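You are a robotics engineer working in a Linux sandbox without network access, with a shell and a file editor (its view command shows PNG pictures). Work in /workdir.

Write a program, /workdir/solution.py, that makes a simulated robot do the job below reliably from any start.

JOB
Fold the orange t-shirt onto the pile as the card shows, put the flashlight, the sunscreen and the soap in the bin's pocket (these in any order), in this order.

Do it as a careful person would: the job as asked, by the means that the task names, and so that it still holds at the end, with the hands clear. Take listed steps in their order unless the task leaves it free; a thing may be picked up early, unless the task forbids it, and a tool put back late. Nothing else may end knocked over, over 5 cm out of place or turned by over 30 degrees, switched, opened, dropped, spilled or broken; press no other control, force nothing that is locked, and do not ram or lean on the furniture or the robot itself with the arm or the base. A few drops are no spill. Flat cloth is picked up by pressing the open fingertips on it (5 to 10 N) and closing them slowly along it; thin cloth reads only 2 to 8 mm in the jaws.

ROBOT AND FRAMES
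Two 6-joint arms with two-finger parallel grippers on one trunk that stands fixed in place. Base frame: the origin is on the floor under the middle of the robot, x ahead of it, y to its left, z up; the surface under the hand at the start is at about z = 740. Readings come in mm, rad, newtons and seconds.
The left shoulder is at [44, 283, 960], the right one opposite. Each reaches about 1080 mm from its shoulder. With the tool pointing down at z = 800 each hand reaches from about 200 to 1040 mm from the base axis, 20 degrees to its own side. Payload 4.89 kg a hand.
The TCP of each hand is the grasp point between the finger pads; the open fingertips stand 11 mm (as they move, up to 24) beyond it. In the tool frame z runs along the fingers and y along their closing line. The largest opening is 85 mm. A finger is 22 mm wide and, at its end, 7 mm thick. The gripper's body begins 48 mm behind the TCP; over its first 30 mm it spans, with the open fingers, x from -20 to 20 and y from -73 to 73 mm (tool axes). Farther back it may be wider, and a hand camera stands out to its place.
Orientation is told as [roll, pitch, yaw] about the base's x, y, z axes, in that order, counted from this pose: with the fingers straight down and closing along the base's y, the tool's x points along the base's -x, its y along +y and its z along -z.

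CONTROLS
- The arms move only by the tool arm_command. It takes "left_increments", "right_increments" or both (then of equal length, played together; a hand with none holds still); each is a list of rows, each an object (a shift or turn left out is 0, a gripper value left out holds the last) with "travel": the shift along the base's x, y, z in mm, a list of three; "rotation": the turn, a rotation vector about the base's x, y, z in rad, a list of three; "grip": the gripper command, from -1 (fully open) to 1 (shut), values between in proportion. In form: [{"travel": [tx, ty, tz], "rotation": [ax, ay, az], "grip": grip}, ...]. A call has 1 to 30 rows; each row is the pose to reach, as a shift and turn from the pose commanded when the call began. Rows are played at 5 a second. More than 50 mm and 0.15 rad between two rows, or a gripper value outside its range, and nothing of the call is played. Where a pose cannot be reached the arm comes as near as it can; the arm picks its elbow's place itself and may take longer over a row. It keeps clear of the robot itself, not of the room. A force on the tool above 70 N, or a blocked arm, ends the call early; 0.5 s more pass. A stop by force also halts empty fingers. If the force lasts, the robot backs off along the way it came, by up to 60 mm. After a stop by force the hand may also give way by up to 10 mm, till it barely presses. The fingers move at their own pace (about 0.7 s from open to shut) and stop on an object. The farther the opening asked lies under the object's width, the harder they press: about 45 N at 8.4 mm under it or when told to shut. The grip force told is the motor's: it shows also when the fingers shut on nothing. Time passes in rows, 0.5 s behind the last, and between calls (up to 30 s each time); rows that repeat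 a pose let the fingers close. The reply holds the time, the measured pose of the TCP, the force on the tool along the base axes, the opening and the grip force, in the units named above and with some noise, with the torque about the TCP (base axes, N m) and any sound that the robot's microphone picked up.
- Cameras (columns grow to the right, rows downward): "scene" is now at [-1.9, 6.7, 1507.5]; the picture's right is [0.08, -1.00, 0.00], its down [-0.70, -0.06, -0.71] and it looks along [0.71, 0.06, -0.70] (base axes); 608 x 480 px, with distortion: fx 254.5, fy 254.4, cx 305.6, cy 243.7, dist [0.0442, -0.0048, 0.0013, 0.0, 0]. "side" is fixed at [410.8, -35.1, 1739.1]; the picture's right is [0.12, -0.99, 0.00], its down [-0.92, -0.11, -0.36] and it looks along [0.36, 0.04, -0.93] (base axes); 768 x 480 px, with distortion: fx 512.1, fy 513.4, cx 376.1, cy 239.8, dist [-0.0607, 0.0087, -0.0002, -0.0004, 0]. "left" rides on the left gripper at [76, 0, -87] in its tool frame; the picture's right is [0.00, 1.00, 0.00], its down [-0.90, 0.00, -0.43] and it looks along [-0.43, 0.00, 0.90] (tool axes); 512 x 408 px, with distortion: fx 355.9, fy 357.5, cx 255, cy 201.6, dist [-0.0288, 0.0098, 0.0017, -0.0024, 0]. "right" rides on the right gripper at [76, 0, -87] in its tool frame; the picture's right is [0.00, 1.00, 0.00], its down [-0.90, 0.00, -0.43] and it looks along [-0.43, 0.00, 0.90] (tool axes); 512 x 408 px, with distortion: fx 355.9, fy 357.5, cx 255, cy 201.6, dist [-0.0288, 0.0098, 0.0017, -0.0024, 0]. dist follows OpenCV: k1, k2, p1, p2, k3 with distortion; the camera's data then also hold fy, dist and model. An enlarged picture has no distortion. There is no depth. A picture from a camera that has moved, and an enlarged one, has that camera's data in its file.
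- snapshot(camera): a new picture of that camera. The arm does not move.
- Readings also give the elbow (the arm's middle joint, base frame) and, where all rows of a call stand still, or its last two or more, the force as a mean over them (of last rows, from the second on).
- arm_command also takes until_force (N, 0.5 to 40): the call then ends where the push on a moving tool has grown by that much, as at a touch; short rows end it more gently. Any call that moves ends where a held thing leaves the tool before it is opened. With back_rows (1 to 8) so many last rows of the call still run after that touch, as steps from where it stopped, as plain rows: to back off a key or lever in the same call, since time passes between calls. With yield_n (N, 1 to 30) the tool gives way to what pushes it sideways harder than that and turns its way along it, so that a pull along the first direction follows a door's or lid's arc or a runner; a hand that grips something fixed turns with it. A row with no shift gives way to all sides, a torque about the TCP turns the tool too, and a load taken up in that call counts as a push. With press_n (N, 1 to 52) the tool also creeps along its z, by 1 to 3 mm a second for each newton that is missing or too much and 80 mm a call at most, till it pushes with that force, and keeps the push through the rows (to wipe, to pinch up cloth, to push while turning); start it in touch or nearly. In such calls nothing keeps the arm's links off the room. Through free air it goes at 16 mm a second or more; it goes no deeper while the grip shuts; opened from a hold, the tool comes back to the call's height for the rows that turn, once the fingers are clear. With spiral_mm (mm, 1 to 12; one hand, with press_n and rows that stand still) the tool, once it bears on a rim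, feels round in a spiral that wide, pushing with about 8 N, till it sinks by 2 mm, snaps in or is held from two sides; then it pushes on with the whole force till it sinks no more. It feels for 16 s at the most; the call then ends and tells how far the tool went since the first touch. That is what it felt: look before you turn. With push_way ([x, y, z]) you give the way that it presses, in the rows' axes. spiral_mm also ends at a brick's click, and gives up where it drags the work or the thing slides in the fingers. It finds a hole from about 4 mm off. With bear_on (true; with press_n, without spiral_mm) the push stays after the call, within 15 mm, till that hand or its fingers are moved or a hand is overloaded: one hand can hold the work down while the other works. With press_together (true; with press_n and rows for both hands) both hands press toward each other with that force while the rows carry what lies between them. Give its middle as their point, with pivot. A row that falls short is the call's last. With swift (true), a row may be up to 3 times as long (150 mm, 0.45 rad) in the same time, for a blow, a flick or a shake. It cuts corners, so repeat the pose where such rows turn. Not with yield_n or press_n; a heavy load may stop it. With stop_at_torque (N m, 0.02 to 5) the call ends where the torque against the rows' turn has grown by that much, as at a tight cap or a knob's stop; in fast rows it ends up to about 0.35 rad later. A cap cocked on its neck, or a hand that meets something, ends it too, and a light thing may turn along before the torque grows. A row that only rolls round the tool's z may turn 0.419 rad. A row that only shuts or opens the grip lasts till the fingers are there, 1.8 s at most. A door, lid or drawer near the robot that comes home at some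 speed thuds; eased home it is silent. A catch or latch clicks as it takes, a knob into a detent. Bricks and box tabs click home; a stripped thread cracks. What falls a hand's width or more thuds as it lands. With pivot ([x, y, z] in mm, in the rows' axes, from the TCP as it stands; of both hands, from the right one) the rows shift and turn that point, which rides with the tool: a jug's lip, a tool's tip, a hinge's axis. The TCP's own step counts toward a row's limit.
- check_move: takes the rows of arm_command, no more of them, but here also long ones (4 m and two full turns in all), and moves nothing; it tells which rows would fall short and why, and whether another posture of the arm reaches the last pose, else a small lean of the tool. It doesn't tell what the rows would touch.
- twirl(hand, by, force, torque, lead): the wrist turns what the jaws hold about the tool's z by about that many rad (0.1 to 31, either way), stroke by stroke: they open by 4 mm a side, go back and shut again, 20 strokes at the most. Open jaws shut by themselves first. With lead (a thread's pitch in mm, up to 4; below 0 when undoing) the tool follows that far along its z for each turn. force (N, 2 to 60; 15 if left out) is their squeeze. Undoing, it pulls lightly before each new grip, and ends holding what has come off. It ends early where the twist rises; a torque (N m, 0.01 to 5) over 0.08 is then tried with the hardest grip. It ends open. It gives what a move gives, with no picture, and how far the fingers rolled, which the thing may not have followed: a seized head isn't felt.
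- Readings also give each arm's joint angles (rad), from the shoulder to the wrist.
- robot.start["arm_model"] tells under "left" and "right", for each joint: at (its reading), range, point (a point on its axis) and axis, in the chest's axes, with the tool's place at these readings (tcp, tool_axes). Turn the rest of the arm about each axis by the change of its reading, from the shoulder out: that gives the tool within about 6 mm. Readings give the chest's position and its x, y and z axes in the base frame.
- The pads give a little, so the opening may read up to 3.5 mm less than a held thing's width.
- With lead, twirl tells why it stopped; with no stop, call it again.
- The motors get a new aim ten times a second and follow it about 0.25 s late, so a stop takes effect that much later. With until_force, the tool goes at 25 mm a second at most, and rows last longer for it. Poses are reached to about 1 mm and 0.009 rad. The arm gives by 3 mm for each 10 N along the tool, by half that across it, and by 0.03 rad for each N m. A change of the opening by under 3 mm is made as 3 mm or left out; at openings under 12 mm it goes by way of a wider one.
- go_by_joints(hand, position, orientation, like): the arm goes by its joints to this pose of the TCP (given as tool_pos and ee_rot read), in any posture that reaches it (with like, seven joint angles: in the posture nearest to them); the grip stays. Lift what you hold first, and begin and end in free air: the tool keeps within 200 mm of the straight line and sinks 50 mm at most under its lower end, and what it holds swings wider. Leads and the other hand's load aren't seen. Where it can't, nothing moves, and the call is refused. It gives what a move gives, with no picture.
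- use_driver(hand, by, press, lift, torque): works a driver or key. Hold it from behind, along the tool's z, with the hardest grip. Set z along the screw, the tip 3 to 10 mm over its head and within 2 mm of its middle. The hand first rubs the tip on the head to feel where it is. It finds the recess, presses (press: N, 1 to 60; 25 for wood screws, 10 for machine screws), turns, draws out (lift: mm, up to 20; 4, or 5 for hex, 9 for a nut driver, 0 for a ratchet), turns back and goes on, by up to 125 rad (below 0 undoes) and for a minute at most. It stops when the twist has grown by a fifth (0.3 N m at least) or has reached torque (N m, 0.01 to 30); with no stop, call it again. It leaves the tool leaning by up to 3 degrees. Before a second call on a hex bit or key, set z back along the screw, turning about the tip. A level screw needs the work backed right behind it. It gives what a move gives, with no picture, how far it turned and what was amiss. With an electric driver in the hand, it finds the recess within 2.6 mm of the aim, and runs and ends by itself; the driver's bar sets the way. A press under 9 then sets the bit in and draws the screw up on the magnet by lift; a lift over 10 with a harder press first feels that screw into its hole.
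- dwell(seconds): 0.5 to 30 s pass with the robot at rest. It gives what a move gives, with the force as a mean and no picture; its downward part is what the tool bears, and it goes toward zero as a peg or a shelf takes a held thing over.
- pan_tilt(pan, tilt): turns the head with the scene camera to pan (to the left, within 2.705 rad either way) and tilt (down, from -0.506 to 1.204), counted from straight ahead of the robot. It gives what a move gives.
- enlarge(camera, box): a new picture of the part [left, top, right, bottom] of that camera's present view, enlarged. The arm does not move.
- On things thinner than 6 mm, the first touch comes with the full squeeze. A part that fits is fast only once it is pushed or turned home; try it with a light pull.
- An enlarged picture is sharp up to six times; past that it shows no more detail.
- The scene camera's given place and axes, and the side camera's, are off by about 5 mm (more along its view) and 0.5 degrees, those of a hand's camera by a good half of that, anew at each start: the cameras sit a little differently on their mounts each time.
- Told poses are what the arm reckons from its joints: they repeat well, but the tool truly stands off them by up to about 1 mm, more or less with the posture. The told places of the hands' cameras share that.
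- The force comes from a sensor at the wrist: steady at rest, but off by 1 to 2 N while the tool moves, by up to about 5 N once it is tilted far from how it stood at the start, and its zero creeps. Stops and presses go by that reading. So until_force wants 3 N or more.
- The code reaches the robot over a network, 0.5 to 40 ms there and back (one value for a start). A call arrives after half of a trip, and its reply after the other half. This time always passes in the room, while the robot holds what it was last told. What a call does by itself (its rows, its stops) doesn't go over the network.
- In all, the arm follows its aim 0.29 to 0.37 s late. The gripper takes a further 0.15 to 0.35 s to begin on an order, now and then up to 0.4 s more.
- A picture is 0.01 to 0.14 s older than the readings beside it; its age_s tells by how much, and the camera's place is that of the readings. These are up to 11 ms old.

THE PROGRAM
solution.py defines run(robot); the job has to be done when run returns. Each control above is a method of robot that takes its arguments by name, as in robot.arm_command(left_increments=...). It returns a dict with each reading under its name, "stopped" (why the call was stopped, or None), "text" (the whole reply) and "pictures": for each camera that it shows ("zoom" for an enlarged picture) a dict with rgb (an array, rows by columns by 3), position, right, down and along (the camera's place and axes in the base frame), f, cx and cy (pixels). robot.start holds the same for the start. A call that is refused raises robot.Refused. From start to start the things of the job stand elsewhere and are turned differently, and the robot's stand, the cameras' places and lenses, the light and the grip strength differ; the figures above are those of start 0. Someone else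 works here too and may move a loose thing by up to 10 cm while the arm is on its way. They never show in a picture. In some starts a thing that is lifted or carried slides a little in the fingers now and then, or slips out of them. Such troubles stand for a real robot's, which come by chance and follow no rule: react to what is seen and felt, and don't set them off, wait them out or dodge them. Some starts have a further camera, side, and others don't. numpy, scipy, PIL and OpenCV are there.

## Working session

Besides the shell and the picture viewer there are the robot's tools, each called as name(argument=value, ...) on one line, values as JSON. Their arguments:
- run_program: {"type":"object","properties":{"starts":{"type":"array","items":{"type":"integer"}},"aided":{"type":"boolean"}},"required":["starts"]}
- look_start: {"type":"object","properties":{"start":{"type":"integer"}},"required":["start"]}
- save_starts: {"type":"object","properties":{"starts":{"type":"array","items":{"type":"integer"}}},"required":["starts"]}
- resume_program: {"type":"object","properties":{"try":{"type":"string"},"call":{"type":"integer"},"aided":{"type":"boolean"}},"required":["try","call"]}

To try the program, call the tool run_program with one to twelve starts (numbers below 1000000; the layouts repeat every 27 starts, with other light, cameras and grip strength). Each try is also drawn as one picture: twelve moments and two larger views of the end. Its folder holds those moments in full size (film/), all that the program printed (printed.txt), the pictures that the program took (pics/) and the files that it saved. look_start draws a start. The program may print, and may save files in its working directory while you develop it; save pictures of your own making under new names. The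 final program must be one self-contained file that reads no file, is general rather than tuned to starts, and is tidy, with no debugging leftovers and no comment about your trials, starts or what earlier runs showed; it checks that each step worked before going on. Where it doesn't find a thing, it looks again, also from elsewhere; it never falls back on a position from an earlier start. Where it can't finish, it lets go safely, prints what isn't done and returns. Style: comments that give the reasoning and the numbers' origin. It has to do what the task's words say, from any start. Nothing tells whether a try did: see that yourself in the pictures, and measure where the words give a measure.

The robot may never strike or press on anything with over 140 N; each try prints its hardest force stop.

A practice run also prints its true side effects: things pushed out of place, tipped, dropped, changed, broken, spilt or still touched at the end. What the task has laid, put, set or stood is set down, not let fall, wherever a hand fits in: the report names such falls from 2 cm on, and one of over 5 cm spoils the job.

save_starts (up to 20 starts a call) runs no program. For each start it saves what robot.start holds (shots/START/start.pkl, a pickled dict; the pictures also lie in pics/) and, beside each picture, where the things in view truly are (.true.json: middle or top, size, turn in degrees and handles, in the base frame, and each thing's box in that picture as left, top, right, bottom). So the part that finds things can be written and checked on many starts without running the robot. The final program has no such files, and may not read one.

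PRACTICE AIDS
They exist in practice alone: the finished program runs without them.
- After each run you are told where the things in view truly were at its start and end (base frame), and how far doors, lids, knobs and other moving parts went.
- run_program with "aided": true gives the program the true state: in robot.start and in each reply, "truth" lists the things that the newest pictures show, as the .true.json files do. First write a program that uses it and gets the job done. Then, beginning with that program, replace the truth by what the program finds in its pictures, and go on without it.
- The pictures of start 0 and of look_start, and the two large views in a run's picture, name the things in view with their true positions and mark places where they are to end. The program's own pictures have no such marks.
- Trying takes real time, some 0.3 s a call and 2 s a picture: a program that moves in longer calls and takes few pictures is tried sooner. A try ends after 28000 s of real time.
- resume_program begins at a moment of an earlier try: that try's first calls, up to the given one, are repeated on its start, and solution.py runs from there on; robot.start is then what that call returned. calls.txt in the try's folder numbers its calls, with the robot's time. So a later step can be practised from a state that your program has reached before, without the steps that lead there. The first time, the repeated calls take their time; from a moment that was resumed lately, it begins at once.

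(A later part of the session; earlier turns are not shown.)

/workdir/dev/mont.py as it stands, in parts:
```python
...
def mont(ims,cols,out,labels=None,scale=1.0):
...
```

View /workdir/view/card.png

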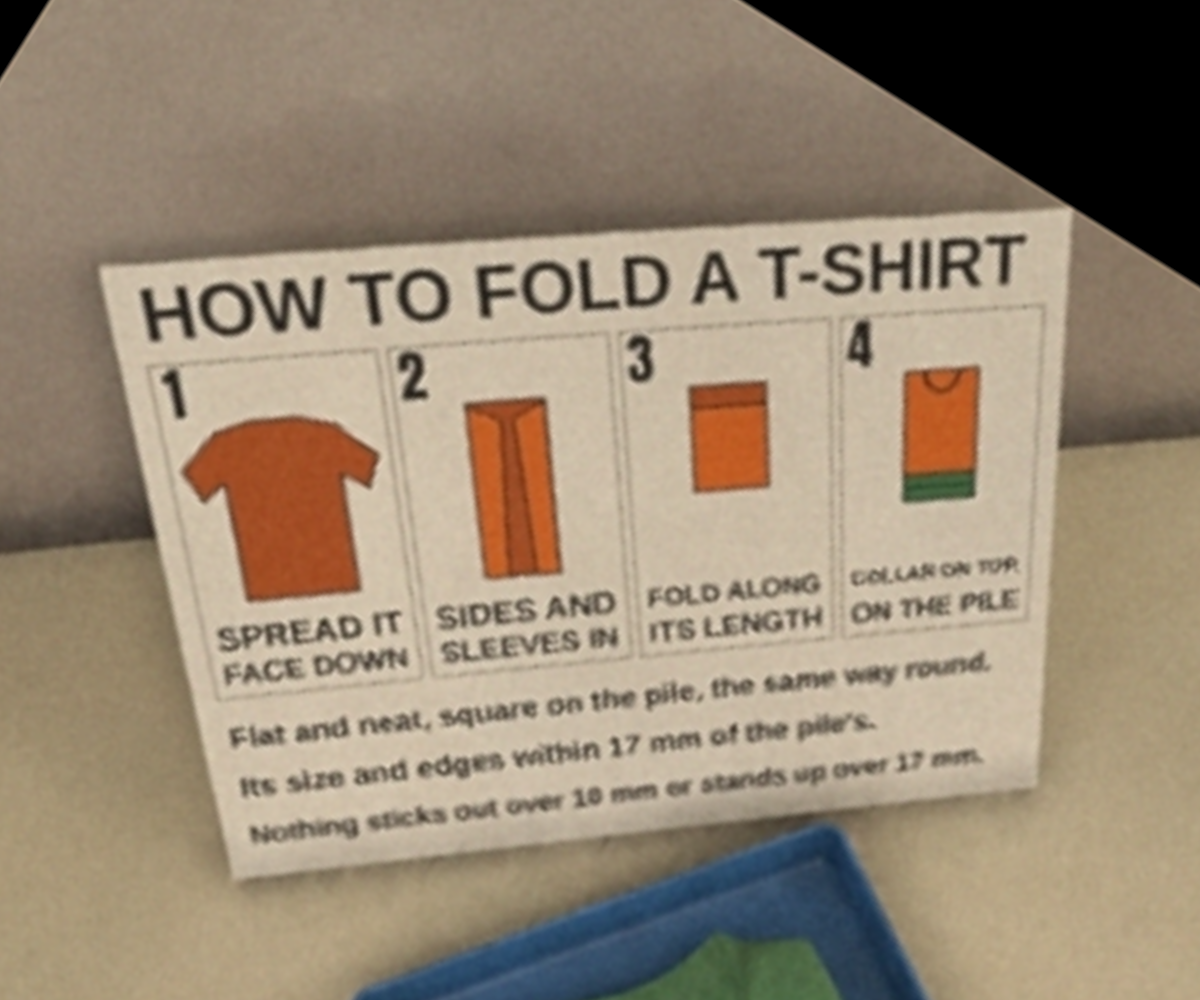

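```bash
cd /workdir; cat > dev/geo.py <<'E'
import numpy as np, cv2, json, pickle
def load_pic(png):
    p=json.load(open(png[:-4]+'.json'))
    p={k:(np.array(v,float) if isinstance(v,list) else v) for k,v in p.items()}
    p['rgb']=cv2.imread(png)[:,:,::-1].copy()
    return p
def project(p,P):
    P=np.asarray(P,float); d=P-p['position']
    z=d@p['along']; x=(d@p['right'])/z; y=(d@p['down'])/z
    if p.get('dist') is not None:
        k1,k2,p1,p2,k3=p['dist']; r2=np.minimum(x*x+y*y,4)
        g=1+k1*r2+k2*r2*r2+k3*r2**3
        x,y=x*g+2*p1*x*y+p2*(r2+2*x*x),y*g+p1*(r2+2*y*y)+2*p2*x*y
    u=p['f']*x+p['cx']; v=p.get('fy',p['f'])*y+p['cy']
    return np.stack([np.where(z>0,u,-1e4),np.where(z>0,v,-1e4)],-1)
def ortho(p,x0,x1,y0,y1,z,res=1.0):
    xs=np.arange(x1,x0,-res); ys=np.arange(y1,y0,-res)
    X,Y=np.meshgrid(xs,ys,indexing='ij')
    uv=project(p,np.stack([X,Y,np.full_like(X,z)],-1)).astype(np.float32)
    return cv2.remap(p['rgb'],uv[...,0],uv[...,1],cv2.INTER_CUBIC)
def grid(im,x0,x1,y0,y1,res,step=100):
    im=im.copy()
    for x in range(int(np.ceil(x0/step)*step),int(x1),step):
        r=int((x1-x)/res); cv2.line(im,(0,r),(im.shape[1],r),(255,255,255),1); cv2.putText(im,str(x),(2,r-2),0,0.4,(0,255,255),1)
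    for y in range(int(np.ceil(y0/step)*step),int(y1),step):
        c=int((y1-y)/res); cv2.line(im,(c,0),(c,im.shape[0]),(255,255,255),1); cv2.putText(im,str(y),(c+2,12),0,0.4,(0,255,255),1)
    return im
def truth(i):
    T={}
    for c in ['scene','side','left','right']:
        for t in json.load(open(f'shots/{i}/pics/000_{c}.true.json'))['things']: T[t['name']]=t
    return T
E
python3 -c "
import sys; sys.path.insert(0,'dev')
from geo import *; from mont import *
for i in [1,11,17,26,27]:
    T=truth(i); print(T['camp bin'],T['folded green t-shirt'],T['bin\'s pocket'])
ims=[]
L=[0,1,5,10,14,20,21,9,26]
for i in L:
    p=load_pic(f'shots/{i}/pics/000_side.png')
    b=(0,1400,-1000,1100) 
    ims.append(grid(ortho(p,*b,740,3.2)[:,:,::-1],*b,3.2,200))
mont(ims,3,'view/o.png',L)
"
```

```text
{'name': 'camp bin', 'centre': [849.0, -123.0, 758.0], 'size': [265.0, 400.0, 36.0], 'yaw': -87.0, 'tilt': 0, 'foot_top_z': [740.0, 776.0], 'box': [384, 84, 516, 392]} {'name': 'folded green t-shirt', 'centre': [903.0, -117.0, 754.0], 'size': [189.0, 229.0, 21.0], 'yaw': -88.0, 'tilt': 0, 'foot_top_z': [742.0, 766.0], 'box': [440, 208, 517, 286]} {'name': "bin's pocket", 'top': [701.0, -131.0, 744.0], 'size': [94.0, 252.0], 'yaw': -177.0}
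{'name': 'camp bin', 'centre': [840.0, 7.0, 758.0], 'size': [265.0, 400.0, 36.0], 'yaw': -90.0, 'tilt': 0, 'foot_top_z': [740.0, 776.0], 'box': [321, 114, 516, 368]} {'name': 'folded green t-shirt', 'centre': [891.0, 8.0, 754.0], 'size': [189.0, 229.0, 21.0], 'yaw': -91.0, 'tilt': 0, 'foot_top_z': [742.0, 766.0], 'box': [349, 215, 493, 327]} {'name': "bin's pocket", 'top': [692.0, 6.0, 744.0], 'size': [94.0, 252.0], 'yaw': -180.0}
{'name': 'camp bin', 'centre': [823.0, 83.0, 758.0], 'size': [265.0, 400.0, 36.0], 'yaw': -88.0, 'tilt': 0, 'foot_top_z': [740.0, 776.0]} {'name': 'folded green t-shirt', 'centre': [876.0, 81.0, 775.0], 'size': [189.0, 229.0, 21.0], 'yaw': -87.0, 'tilt': 0, 'foot_top_z': [765.0, 786.0]} {'name': "bin's pocket", 'top': [675.0, 78.0, 744.0], 'size': [94.0, 252.0], 'yaw': -178.0}
{'name': 'camp bin', 'centre': [852.0, -51.0, 758.0], 'size': [265.0, 400.0, 36.0], 'yaw': -93.0, 'tilt': 0, 'foot_top_z': [740.0, 776.0], 'box': [316, 147, 517, 392]} {'name': 'folded green t-shirt', 'centre': [903.0, -55.0, 754.0], 'size': [189.0, 229.0, 21.0], 'yaw': -94.0, 'tilt': 0, 'foot_top_z': [742.0, 766.0], 'box': [345, 245, 491, 350]} {'name': "bin's pocket", 'top': [704.0, -44.0, 744.0], 'size': [94.0, 252.0], 'yaw': 177.0}
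{'name': 'camp bin', 'centre': [819.0, 21.0, 758.0], 'size': [265.0, 400.0, 36.0], 'yaw': -100.0, 'tilt': 0, 'foot_top_z': [740.0, 776.0], 'box': [361, 65, 516, 380]} {'name': 'folded green t-shirt', 'centre': [871.0, 9.0, 775.0], 'size': [189.0, 229.0, 21.0], 'yaw': -99.0, 'tilt': 0, 'foot_top_z': [765.0, 786.0], 'box': [439, 218, 517, 361]} {'name': "bin's pocket", 'top': [674.0, 46.0, 744.0], 'size': [94.0, 252.0], 'yaw': 170.0}
```

View /workdir/view/o.png

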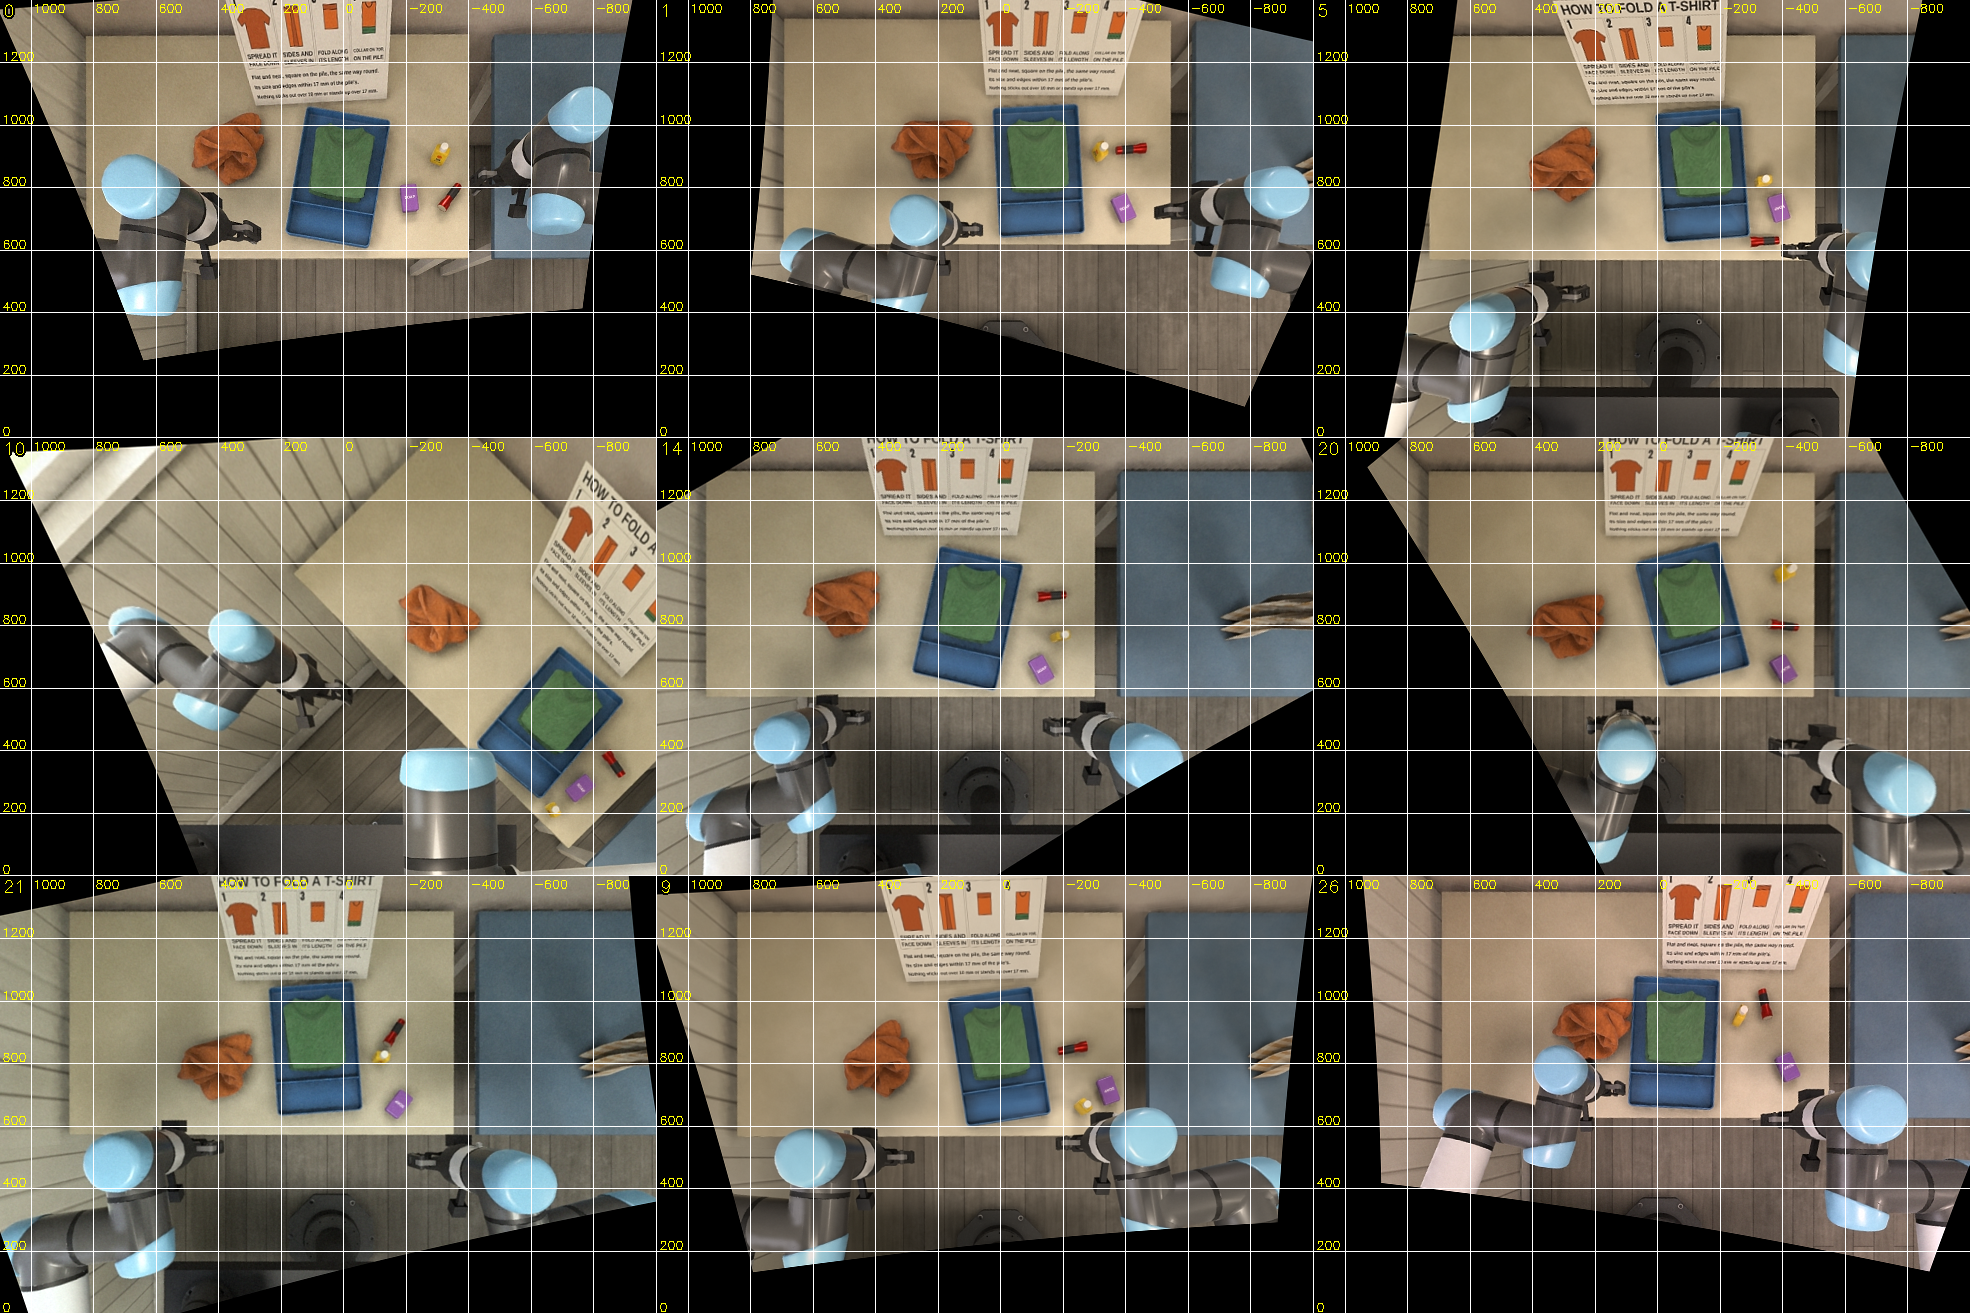

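```bash
cd /workdir; which gcc g++ cc clang tcc rustc; python3 -c "import numba" ; python3 -c "import mujoco"; python3 -c "import matplotlib"; python3 -c "import sklearn"; python3 -c "import torch"; python3 -c "import skimage"
cat > dev/xlib.py <<'E'
import numpy as np, cv2, time
from scipy.spatial.transform import Rotation as Rot
np.set_printoptions(precision=1,suppress=True,linewidth=160)
R0=np.diag([-1.,1,-1])
def rot_of(e): return Rot.from_euler('xyz',e).as_matrix()@R0
def euler_of(R): return Rot.from_matrix(R@R0).as_euler('xyz')
def Rz(a): return Rot.from_euler('z',a).as_matrix()
def down(yaw=0.,tilt=0.,azim=0.):
    ax=np.array([np.sin(azim),-np.cos(azim),0.])
    return Rot.from_rotvec(ax*tilt).as_matrix()@Rz(yaw)@R0
def gcmd(w): return float(np.clip(1-2*w/85.,-1,1))
class Bot:
    def __init__(s,robot):
        s.r=robot; s.last=robot.start; s.t0=time.time(); s.n=0
    def note(s,rep,what=''):
        s.n+=1
        if 'left_tool_pos' in rep: s.last=rep
        l=s.last
        print(f"[{s.n}] {what} t={l['t']:.1f} L={np.array(l['left_tool_pos'])} F={np.array(l['left_force'])} w={l['left_grip_width']} R={np.array(l['right_tool_pos'])} F={np.array(l['right_force'])} w={l['right_grip_width']} stop={rep['stopped']} pics={list(rep.get('pictures',{}))}")
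        return rep
    def pos(s,h): return np.array(s.last[h+'_tool_pos'],float)
    def rot(s,h): return rot_of(s.last[h+'_ee_rot'])
    def force(s,h): return np.array(s.last[h+'_force'],float)
    def width(s,h): return s.last[h+'_grip_width']
    def path(s,paths,step=45.,what='',**kw):
        """paths: hand -> list of (pos,R,grip); waypoints are matched between hands"""
        hands=list(paths); cur={h:(s.pos(h),s.rot(h)) for h in hands}
        rows={h:[] for h in hands}
        amax=0.4 if kw.get('swift') else 0.13
        for k in range(len(paths[hands[0]])):
            n=1; W={}
            for h in hands:
                w=paths[h][k]; p=cur[h][0] if w[0] is None else np.array(w[0],float); R=cur[h][1] if len(w)<2 or w[1] is None else w[1]
                g=w[2] if len(w)>2 else None
                st=w[3] if len(w)>3 else step
                rv=Rot.from_matrix(R@cur[h][1].T).as_rotvec(); W[h]=(p,R,g,rv)
                n=max(n,int(np.ceil(np.linalg.norm(p-cur[h][0])/st)),int(np.ceil(np.linalg.norm(rv)/amax)))
            for h in hands:
                p,R,g,rv=W[h]
                for i in range(1,n+1):
                    rows[h].append((cur[h][0]+(p-cur[h][0])*i/n,Rot.from_rotvec(rv*i/n).as_matrix()@cur[h][1],g))
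                cur[h]=(p,R)
        N=len(rows[hands[0]]); base={h:(s.pos(h),s.rot(h)) for h in hands}
        for a in range(0,N,30):
            args={}
            for h in hands:
                L=[]
                for p,R,g in rows[h][a:a+30]:
                    d={'travel':[float(v) for v in p-base[h][0]],'rotation':[float(v) for v in Rot.from_matrix(R@base[h][1].T).as_rotvec()]}
                    if g is not None: d['grip']=g
                    L.append(d)
                args[h+'_increments']=L; base[h]=rows[h][a:a+30][-1][:2]
            rep=s.note(s.r.arm_command(**args,**kw),what)
            if rep['stopped']: break
        return rep
    def go(s,h,p=None,R=None,g=None,step=45.,what='',**kw): return s.path({h:[(p,R,g)]},step,what,**kw)
    def rows(s,h,rows,what='',**kw): return s.note(s.r.arm_command(**{h+'_increments':rows},**kw),what)
    def snap(s,c): return s.note(s.r.snapshot(camera=c),'snap '+c)['pictures'][c]
    def zoom(s,c,box): return s.note(s.r.enlarge(camera=c,box=[int(v) for v in box]),'zoom '+c)['pictures']['zoom']
    def shirt(s,rep=None):
        for t in (rep or s.last).get('truth',[]) if not isinstance((rep or s.last).get('truth'),dict) else (rep or s.last)['truth']['things']:
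            if t['name']=='orange t-shirt': return t
def project(p,P):
    P=np.asarray(P,float); d=P-p['position']
    z=d@p['along']; x=(d@p['right'])/z; y=(d@p['down'])/z
    if p.get('dist') is not None:
        k1,k2,p1,p2,k3=p['dist']; r2=np.minimum(x*x+y*y,4)
        g=1+k1*r2+k2*r2*r2+k3*r2**3
        x,y=x*g+2*p1*x*y+p2*(r2+2*x*x),y*g+p1*(r2+2*y*y)+2*p2*x*y
    u=p['f']*x+p['cx']; v=p.get('fy',p['f'])*y+p['cy']
    return np.stack([np.where(z>0,u,-1e4),np.where(z>0,v,-1e4)],-1)
E
cat > dev/x.sh <<'E'
#!/bin/bash
# experiment = library + the script on stdin
cat /workdir/dev/xlib.py - > /workdir/solution.py; python3 -m py_compile /workdir/solution.py
E
chmod +x dev/x.sh
dev/x.sh <<'E'
def run(robot):
    b=Bot(robot); print(robot.start.get('truth'))
    p=robot.start['pictures']['scene']
    r=b.go('left',[640,360,1090],down(),what='over'); print(r['text']); print(r.keys())
    b.snap('left')
    r=b.go('left',[650,560,800],down(),what='table')
    r=b.go('left',[650,560,735],until_force=5,what='touch'); print(r['text'])
    r=b.go('left',[650,560,900],what='up')
    c=np.array([900,380.])
    b.go('left',[*c,880],down(0,0.2,0))
    r=b.go('left',[*c,735],until_force=6,what='touch'); print(r['text'])
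    r=b.rows('left',[{'grip':g} for g in np.linspace(-0.8,1,10)]+[{}]*3,press_n=7,what='pinch'); print(r['text'])
    r=b.path({'left':[([*c,1000],),([700,300,1300],down())]},what='lift'); print(r['text'])
    r=b.snap('scene'); print(b.last.get('truth'))
    r=b.snap('side')
E
```

```text
which: no gcc in (/usr/local/sbin:/usr/local/bin:/usr/sbin:/usr/bin:/sbin:/bin)
which: no g++ in (/usr/local/sbin:/usr/local/bin:/usr/sbin:/usr/bin:/sbin:/bin)
which: no cc in (/usr/local/sbin:/usr/local/bin:/usr/sbin:/usr/bin:/sbin:/bin)
which: no clang in (/usr/local/sbin:/usr/local/bin:/usr/sbin:/usr/bin:/sbin:/bin)
which: no tcc in (/usr/local/sbin:/usr/local/bin:/usr/sbin:/usr/bin:/sbin:/bin)
which: no rustc in (/usr/local/sbin:/usr/local/bin:/usr/sbin:/usr/bin:/sbin:/bin)
Traceback (most recent call last):
  File "<string>", line 1, in <module>
    import numba
ModuleNotFoundError: No module named 'numba'
Traceback (most recent call last):
  File "<string>", line 1, in <module>
    import matplotlib
ModuleNotFoundError: No module named 'matplotlib'
Traceback (most recent call last):
  File "<string>", line 1, in <module>
    import sklearn
ModuleNotFoundError: No module named 'sklearn'
Traceback (most recent call last):
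  File "<string>", line 1, in <module>
    import torch
ModuleNotFoundError: No module named 'torch'
Traceback (most recent call last):
  File "<string>", line 1, in <module>
    import skimage
ModuleNotFoundError: No module named 'skimage'
```

run_program(starts=[0], aided=true)

```text
start 0: the program ran to its end; ended at 27 s after 11 calls; force stops 0; side effects: camp tee is still touched; picture: runs/003_start0/film.png
truly, at the start (base frame, mm): orange t-shirt middle [921.0, 360.0, 766.0], its own corners (two of the hem, then the upper outer ends) [[939.0, 356.0, 741.0], [899.0, 409.0, 741.0], [873.0, 443.0, 745.0], [995.0, 295.0, 741.0]], the middle of its top edge [908.0, 475.0, 741.0], 24% lying open; flashlight middle [763.0, -334.0, 755.0], turned -36.0 degrees; bin's pocket top [674.0, 46.0, 744.0], turned 170.0 degrees; sunscreen middle [883.0, -295.0, 787.0], turned -111.0 degrees; soap middle [758.0, -204.0, 754.0], turned -84.0 degrees
truly, at the end (base frame, mm): orange t-shirt middle [718.0, 288.0, 1255.0], its own corners (two of the hem, then the upper outer ends) [[741.0, 307.0, 1241.0], [692.0, 298.0, 1256.0], [671.0, 315.0, 1250.0], [774.0, 269.0, 1172.0]], the middle of its top edge [689.0, 356.0, 1214.0], 15% lying open; flashlight middle [763.0, -334.0, 755.0], turned -36.0 degrees; bin's pocket top [674.0, 46.0, 744.0], turned 170.0 degrees; sunscreen middle [883.0, -295.0, 787.0], turned -111.0 degrees; soap middle [758.0, -204.0, 754.0], turned -84.0 degrees
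: [0.25, 0.0, 0.5]
right_wrist_torque: [0.01, 0.05, 0.0]
right_grip_width: 85.3
right_grasp_force: 0.0
right_joint angles: [-0.122, 0.33, 0.0, 1.515, 1.847, 1.573, -0.12]
right_elbow: [198.0, -429.9, 1362.2]
left joints allow a turn about the tool's z of: [2.793, -3.142]
chest position: [-0.0, -0.2, 960.1]
chest axes: [[1.0, 0.0, 0.0002], [0.0, 1.0, 0.0001], [-0.0002, -0.0001, 1.0]]
head pan, tilt: [0.08, 0.775]
[9] lift t=26.7 L=[ 699.6  299.4 1294.7] F=[ 0.   0.3 -0.8] w=18.9 R=[ 687.  -362.4 1013.8] F=[ 0.3 -0.3  0.1] w=85.3 stop=None pics=[]
t: 26.7
left_tool_pos: [699.6, 299.4, 1294.7]
left_ee_rot: [-0.003, 0.002, 0.0]
left_force: [0.0, 0.3, -0.8]
left_wrist_torque: [-0.07, 0.02, -0.08]
left_grip_width: 18.9
left_grasp_force: 41.0
left_joint angles: [-0.023, 0.494, 0.0, 0.532, 1.026, 1.569, -0.023]
left_elbow: [262.2, 417.1, 1334.0]
right_tool_pos: [687.0, -362.4, 1013.8]
right_ee_rot: [-0.002, 0.0, -0.002]
right_force: [0.3, -0.3, 0.1]
right_wrist_torque: [0.06, 0.05, 0.04]
right_grip_width: 85.3
right_grasp_force: 0.1
right_joint angles: [-0.122, 0.33, 0.0, 1.515, 1.847, 1.573, -0.12]
right_elbow: [198.0, -429.9, 1362.2]
left joints allow a turn about the tool's z of: [2.967, -2.967]
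chest position: [0.2, -0.1, 960.1]
chest axes: [[1.0, 0.0, 0.0], [0.0, 1.0, 0.0], [0.0, 0.0, 1.0]]
head pan, tilt: [0.08, 0.775]
[10] snap scene t=26.7 L=[ 699.6  299.4 1294.7] F=[ 0.   0.3 -0.8] w=18.9 R=[ 687.  -362.4 1013.8] F=[ 0.3 -0.3  0.1] w=85.3 stop=None pics=['scene']
[{'name': 'orange t-shirt', 'centre': [718.0, 288.0, 1255.0], 'corners': [[791.0, 225.0, 1176.0], [801.0, 309.0, 1253.0], [645.0, 347.0, 1218.0], [625.0, 266.0, 1267.0]], 'top_z': 1316.0, 'own_corners': [[741.0, 307.0, 1241.0], [692.0, 298.0, 1256.0], [671.0, 315.0, 1250.0], [773.0, 267.0, 1172.0]], 'lies_open': 0.15, 'neck': [689.0, 357.0, 1214.0]}, {'name': 'flashlight', 'centre': [763.0, -334.0, 755.0], 'size': [33.0, 33.0, 90.0], 'yaw': -36.0, 'tilt': 93, 'foot_top_z': [736.0, 774.0]}, {'name': "bin's pocket", 'top': [674.0, 46.0, 744.0], 'size': [94.0, 252.0], 'yaw': 170.0}, {'name': 'sunscreen', 'centre': [883.0, -295.0, 787.0], 'size': [44.0, 26.0, 94.0], 'yaw': -111.0, 'tilt': 0, 'foot_top_z': [740.0, 834.0]}, {'name': 'soap', 'centre': [758.0, -204.0, 754.0], 'size': [52.0, 84.0, 28.0], 'yaw': -84.0, 'tilt': 0, 'foot_top_z': [740.0, 768.0]}]
[11] snap side t=26.7 L=[ 699.6  299.4 1294.7] F=[ 0.   0.3 -0.8] w=18.9 R=[ 687.  -362.4 1013.8] F=[ 0.3 -0.3  0.1] w=85.3 stop=None pics=['side']
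```

```bash
cd /workdir; ls -R runs/003_start0 | head -50; cat runs/003_start0/calls.txt | cut -c1-250; grep '^\[[0-9]' runs/003_start0/printed.txt; head -c 2500 runs/003_start0/printed.txt | tail -c 1500
```

```text
runs/003_start0:
calls.txt
film
film.png
pics
printed.txt
solution.py

runs/003_start0/film:
00_0s.png
01_0s.png
02_7s.png
03_7s.png
04_17s.png
05_17s.png
06_22s.png
07_22s.png
08_27s.png
09_27s.png
10_27s.png
11_27s.png

runs/003_start0/pics:
000_left.json
000_left.png
000_right.json
000_right.png
000_scene.json
000_scene.png
000_side.json
000_side.png
002_left.json
002_left.png
013_scene.json
013_scene.png
014_side.json
014_side.png
1 1.5 s arm_command
2 1.5 s snapshot
3 3.8 s arm_command
4 6.7 s arm_command
5 8.2 s arm_command
6 11.1 s arm_command
7 16.9 s arm_command
8 22.2 s arm_command
9 26.7 s arm_command
10 26.7 s snapshot
11 26.8 s snapshot
[1] over t=1.5 L=[ 640.2  360.6 1090.1] F=[ 0.4 -0.5  0.1] w=85.3 R=[ 686.9 -362.3 1013.9] F=[-0.1  0.3  0.7] w=85.3 stop=None pics=[]
[2] snap left t=1.5 L=[ 640.2  360.6 1090.1] F=[ 0.4 -0.5  0.1] w=85.3 R=[ 686.9 -362.3 1013.9] F=[-0.1  0.3  0.7] w=85.3 stop=None pics=['left']
[3] table t=3.8 L=[649.9 559.5 800.5] F=[-0.3 -0.4  0.3] w=85.3 R=[ 687.  -362.2 1013.8] F=[0.1 0.4 0.5] w=85.3 stop=None pics=[]
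[4] touch t=6.7 L=[649.5 559.5 751.1] F=[ 0.3 -0.1  0.6] w=85.3 R=[ 687.  -362.1 1013.7] F=[ 0.2 -0.1  0.1] w=85.3 stop=stopped in row 2 (left hand): the force on the tool changed by as much as was asked; the commanded pose now lies on the row's line, as far along as the tool got pics=[]
[5] up t=8.2 L=[650.  559.9 899.7] F=[ 0.7 -0.2  0.3] w=85.3 R=[ 687.1 -362.  1013.7] F=[ 0.  -0.4  0.4] w=85.3 stop=None pics=[]
[6]  t=11.1 L=[900.5 381.5 881.1] F=[-0.4 -0.5 -0.4] w=85.3 R=[ 687.1 -362.4 1013.7] F=[0.6 0.  0.5] w=85.3 stop=None pics=[]
[7] touch t=16.9 L=[900.3 380.3 763.2] F=[-0.6  0.6  2.2] w=85.7 R=[ 687.  -362.4 1013.8] F=[ 0.2 -0.1  0.7] w=85.3 stop=stopped in row 4 (left hand): the force on the tool changed by as much as was asked; the commanded pose now lies on the row's line, as far along as the tool got pics=[]
[8] pinch t=22.2 L=[899.3 379.7 774.7] F=[ 0.6 -0.6  7. ] w=19.1 R=[ 686.9 -362.5 1013.9] F=[0.3 0.  0.3] w=85.3 stop=None pics=[]
[9] lift t=26.7 L=[ 699.6  299.4 1294.7] F=[ 0.   0.3 -0.8] w=18.9 R=[ 687.  -362.4 1013.8] F=[ 0.3 -0.3  0.1] w=85.3 stop=None pics=[]
[10] snap scene t=26.7 L=[ 699.6  299.4 1294.7] F=[ 0.   0.3 -0.8] w=18.9 R=[ 687.  -362.4 1013.8] F=[ 0.3 -0.3  0.1] w=85.3 stop=None pics=['scene']
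[11] snap side t=26.7 L=[ 699.6  299.4 1294.7] F=[ 0.   0.3 -0.8] w=18.9 R=[ 687.  -362.4 1013.8] F=[ 0.3 -0.3  0.1] w=85.3 stop=None pics=['side']
tool_pos: [640.2, 360.6, 1090.1]
left_ee_rot: [-0.002, 0.0, -0.004]
left_force: [0.4, -0.5, 0.1]
left_wrist_torque: [0.08, 0.03, -0.01]
left_grip_width: 85.3
left_grasp_force: 0.0
left_joint angles: [-0.131, 0.185, 0.0, 1.503, 1.688, 1.569, -0.134]
left_elbow: [137.9, 423.1, 1378.0]
right_tool_pos: [686.9, -362.3, 1013.9]
right_ee_rot: [-0.002, 0.0, -0.002]
right_force: [-0.1, 0.3, 0.7]
right_wrist_torque: [-0.03, -0.02, 0.02]
right_grip_width: 85.3
right_grasp_force: 0.1
right_joint angles: [-0.122, 0.33, 0.0, 1.517, 1.847, 1.573, -0.12]
right_elbow: [197.1, -430.0, 1362.1]
left joints allow a turn about the tool's z of: [2.793, -3.142]
chest position: [0.2, -0.1, 960.1]
chest axes: [[1.0, 0.0, 0.0], [0.0, 1.0, 0.0], [0.0, 0.0, 1.0]]
head pan, tilt: [0.08, 0.775]
dict_keys(['stopped', 'text', 't', 'left_tool_pos', 'left_ee_rot', 'left_force', 'left_wrist_torque', 'left_grip_width', 'left_grasp_force', 'left_joint angles', 'left_elbow', 'right_tool_pos', 'right_ee_rot', 'right_force', 'right_wrist_torque', 'right_grip_width', 'right_grasp_force', 'right_joint angles', 'right_elbow', "left joints allow a turn about the tool's z of", 'chest position', 'chest axes', 'head pan, tilt', 'truth', 'pictures'])
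[2] snap left t=1.5 L=[ 640.2  360.6 1090.1] F=[ 0.4 -0.5  0.1] w=85.3 R=[ 686.9 -362.3 1013.9] F=[-0.1  0.3  0.7] w=85.3 stop=None pics=['left']
[3] table t=3.8 L=[649.9 559.5 800.5] F=[-0.3 -0.4  0.3] w=85.3 R=[ 687.  -362.2 1013.8] F=[0.1 0.4 0.5] w=85.3 stop=None pics=[]
[4
```

View /workdir/runs/003_start0/film.png

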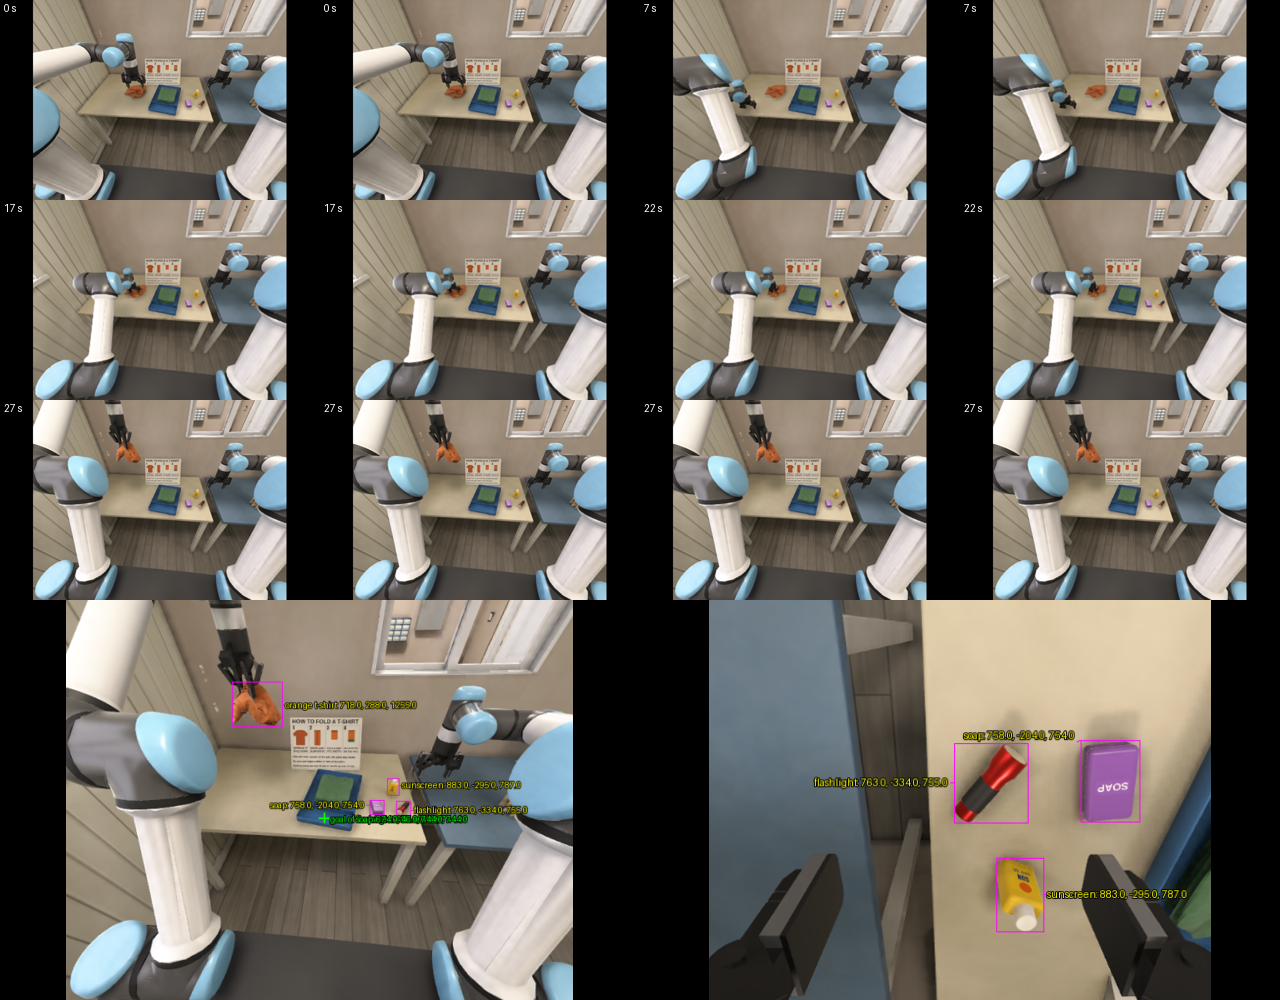

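```bash
cd /workdir; ls -la --time-style=full-iso runs/003_start0 runs/003_start0/pics | head -30; python3 -c "
import sys; sys.path.insert(0,'dev')
from geo import *; from mont import *
ims=[]
for f,i in [('runs/003_start0/pics/002_left.png',0),('shots/8/pics/000_left.png',8),('shots/22/pics/000_left.png',22),('shots/4/pics/000_side.png',4)]:
    p=load_pic(f); s=truth(i)['orange t-shirt']; c=s['centre']
    b=(c[0]-160,c[0]+160,c[1]-160,c[1]+160)
    im=ortho(p,*b,760,0.45)[:,:,::-1].copy()
    im=np.clip(im*1.4,0,255).astype(np.uint8)
    for k,q in enumerate(s['own_corners']+[s['neck']]):
        cv2.putText(im,str(k),(int((b[3]-q[1])/.45),int((b[1]-q[0])/.45)),0,0.8,(255,255,0),2)
    ims.append(im)
mont(ims,2,'view/o.png')
"
```

```text
runs/003_start0:
total 892
drwxr-xr-x 4 agent agent   4096 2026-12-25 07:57:14.920565809 +0000 .
drwxr-xr-x 3 agent agent   4096 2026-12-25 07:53:50.236558328 +0000 ..
-rw-r--r-- 1 agent agent    219 1970-01-01 00:00:00.000000000 +0000 calls.txt
drwxr-xr-x 2 agent agent   4096 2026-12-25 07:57:14.916565809 +0000 film
-rw-r--r-- 1 agent agent 868446 1970-01-01 00:00:00.000000000 +0000 film.png
drwxr-xr-x 2 agent agent   4096 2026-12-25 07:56:28.361208574 +0000 pics
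-rw-r--r-- 1 agent agent   8316 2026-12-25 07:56:28.372564108 +0000 printed.txt
-rw-r--r-- 1 agent agent   4811 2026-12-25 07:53:50.245049559 +0000 solution.py

runs/003_start0/pics:
total 3008
drwxr-xr-x 2 agent agent   4096 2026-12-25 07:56:28.361208574 +0000 .
drwxr-xr-x 4 agent agent   4096 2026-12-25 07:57:14.920565809 +0000 ..
-rw-r--r-- 1 agent agent    272 1970-01-01 00:00:00.000000000 +0000 000_left.json
-rw-r--r-- 1 agent agent 318174 1970-01-01 00:00:00.000000000 +0000 000_left.png
-rw-r--r-- 1 agent agent    275 1970-01-01 00:00:00.000000000 +0000 000_right.json
-rw-r--r-- 1 agent agent 271735 1970-01-01 00:00:00.000000000 +0000 000_right.png
-rw-r--r-- 1 agent agent    267 1970-01-01 00:00:00.000000000 +0000 000_scene.json
-rw-r--r-- 1 agent agent 469296 1970-01-01 00:00:00.000000000 +0000 000_scene.png
-rw-r--r-- 1 agent agent    274 1970-01-01 00:00:00.000000000 +0000 000_side.json
-rw-r--r-- 1 agent agent 592666 1970-01-01 00:00:00.000000000 +0000 000_side.png
-rw-r--r-- 1 agent agent    272 1970-01-01 00:00:00.000000000 +0000 002_left.json
-rw-r--r-- 1 agent agent 318238 1970-01-01 00:00:00.000000000 +0000 002_left.png
-rw-r--r-- 1 agent agent    268 1970-01-01 00:00:00.000000000 +0000 013_scene.json
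-rw-r--r-- 1 agent agent 467018 1970-01-01 00:00:00.000000000 +0000 013_scene.png
-rw-r--r-- 1 agent agent    274 1970-01-01 00:00:00.000000000 +0000 014_side.json
-rw-r--r-- 1 agent agent 590803 1970-01-01 00:00:00.000000000 +0000 014_side.png
```

View /workdir/view/o.png

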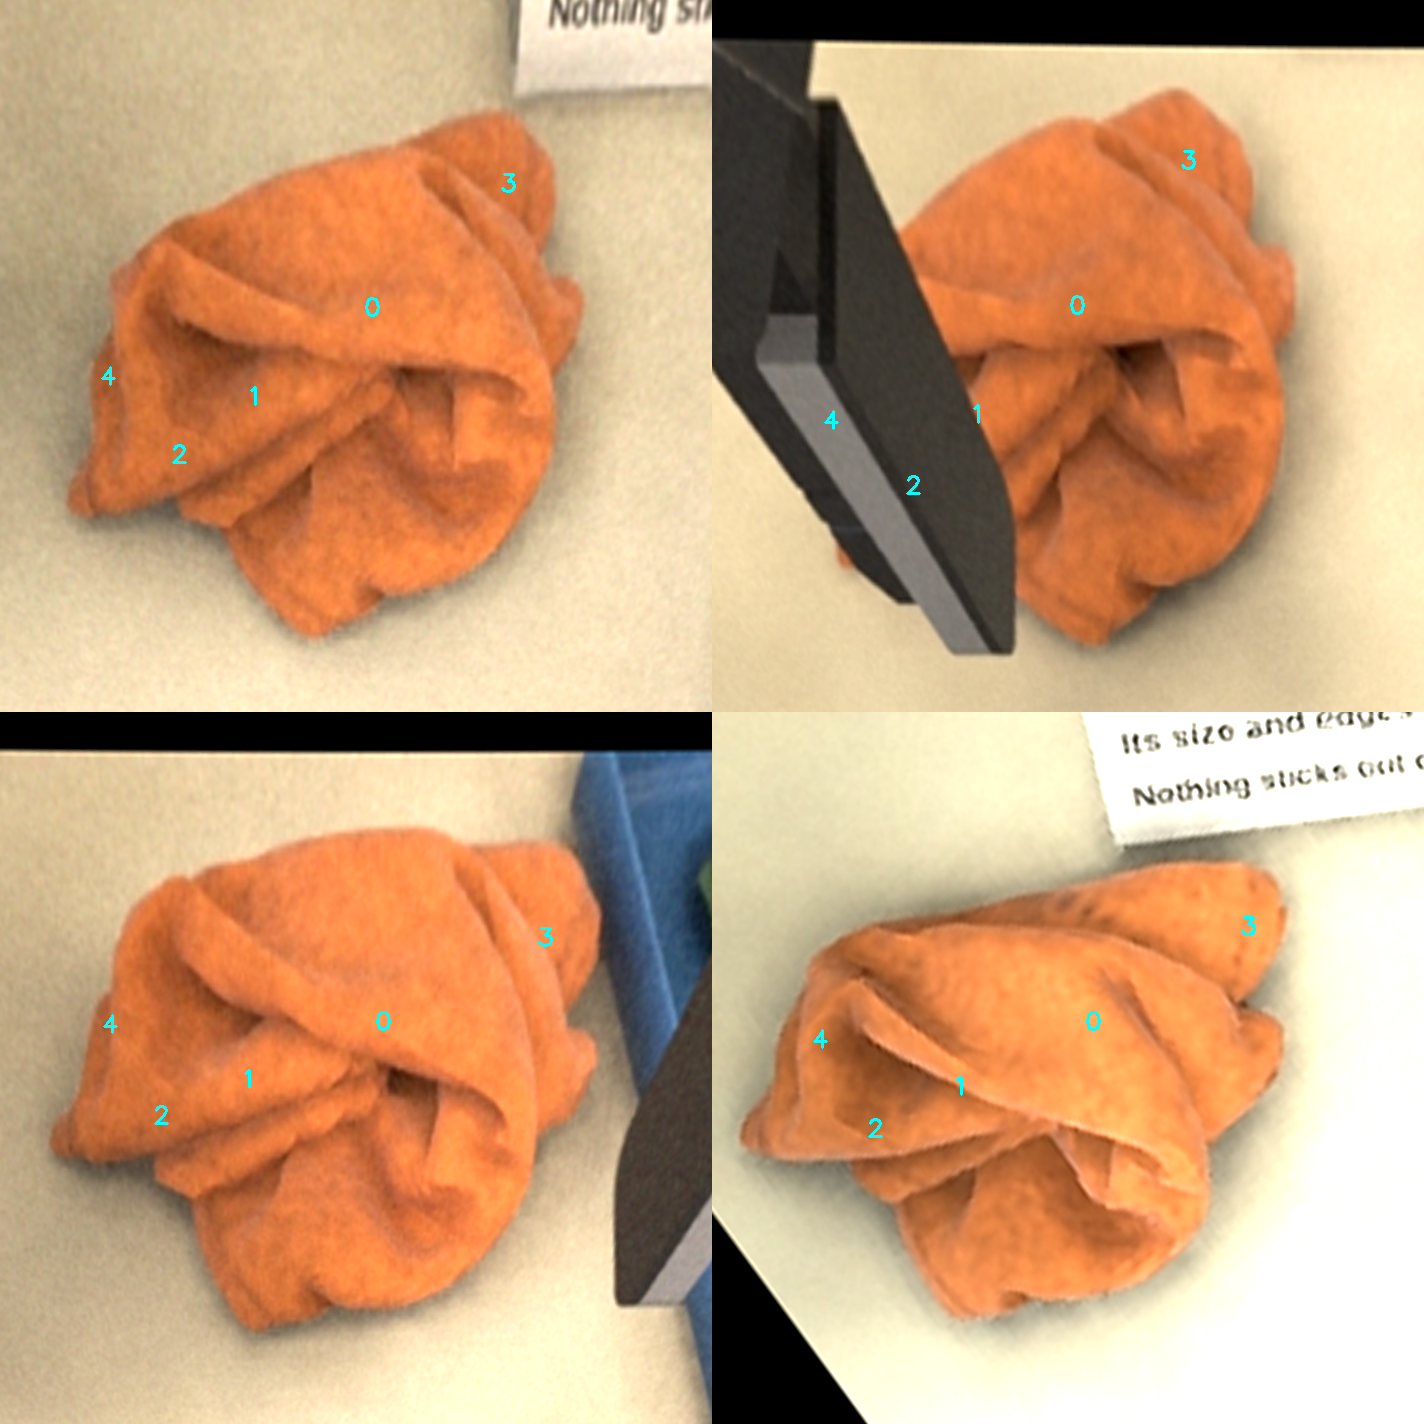

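```bash
cd /workdir; python3 - <<'E'
s=open('dev/xlib.py').read()
s=s.replace('print(f"[{s.n}] {what} t=','print(f"[{s.n}] {what} real={time.time()-s.t0:.0f} t=')
s=s.replace("stop={rep['stopped']} pics={list(rep.get('pictures',{}))}","stop={(rep['stopped'] or '')[:70]}")
s+='''
def variant():
    import os,re
    m=re.search(r'start(\\d+)',os.getcwd()); print('cwd',os.getcwd()); return int(m.group(1)) if m else 0
def tell(b,rep=None):
    t=b.shirt(rep)
    if t: print('   TRUTH',t['own_corners'],'neck',t['neck'],'open',t['lies_open'],'top',t['top_z'])
def tipz(w): return 740+float(np.interp(w,[0,20,40,60,85],[24,23.6,22,18.5,11]))
'''
open('dev/xlib.py','w').write(s)
E
dev/x.sh <<'E'
def run(robot):
    b=Bot(robot); v=variant()//27
    P=np.array([(1015,296),(862,476),(810,378),(944,272)][v%4],float)
    d=P-[921,360]; a=np.arctan2(d[1],d[0])
    yaw=(a+np.pi/2)%np.pi-np.pi/2
    tilt=[0.35,0,0,0.1][v%4]
    R=down(yaw,tilt,0)
    b.path({'left':[([P[0]-60,P[1],900],R,gcmd(40)),([*P,800],R)]},step=120,swift=True,what='over')
    b.go('left',[*P,775],what='near')
    b.go('left',[*P,750],until_force=5,what='touch')
    b.rows('left',[{'grip':g} for g in np.linspace(0.2,1,5)]+[{}],press_n=7,what='pinch')
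    b.path({'left':[([*P,850],R),([760,420,1380],down(0,0.9,0))]},what='lift')
    b.snap('side'); b.snap('scene'); tell(b)
    b.path({'left':[([900,560,1330],down(0,0.9,0)),([880,550,1150],down(0,0.6,0)),([620,330,790],down(0,0.,0)),(None,None,-1),(None,),(None,),([600,330,1000],),([640,420,1200],down(0,-0.1,0))]},what='lay')
    b.snap('left'); tell(b)
E
```

```text
(no output)
```

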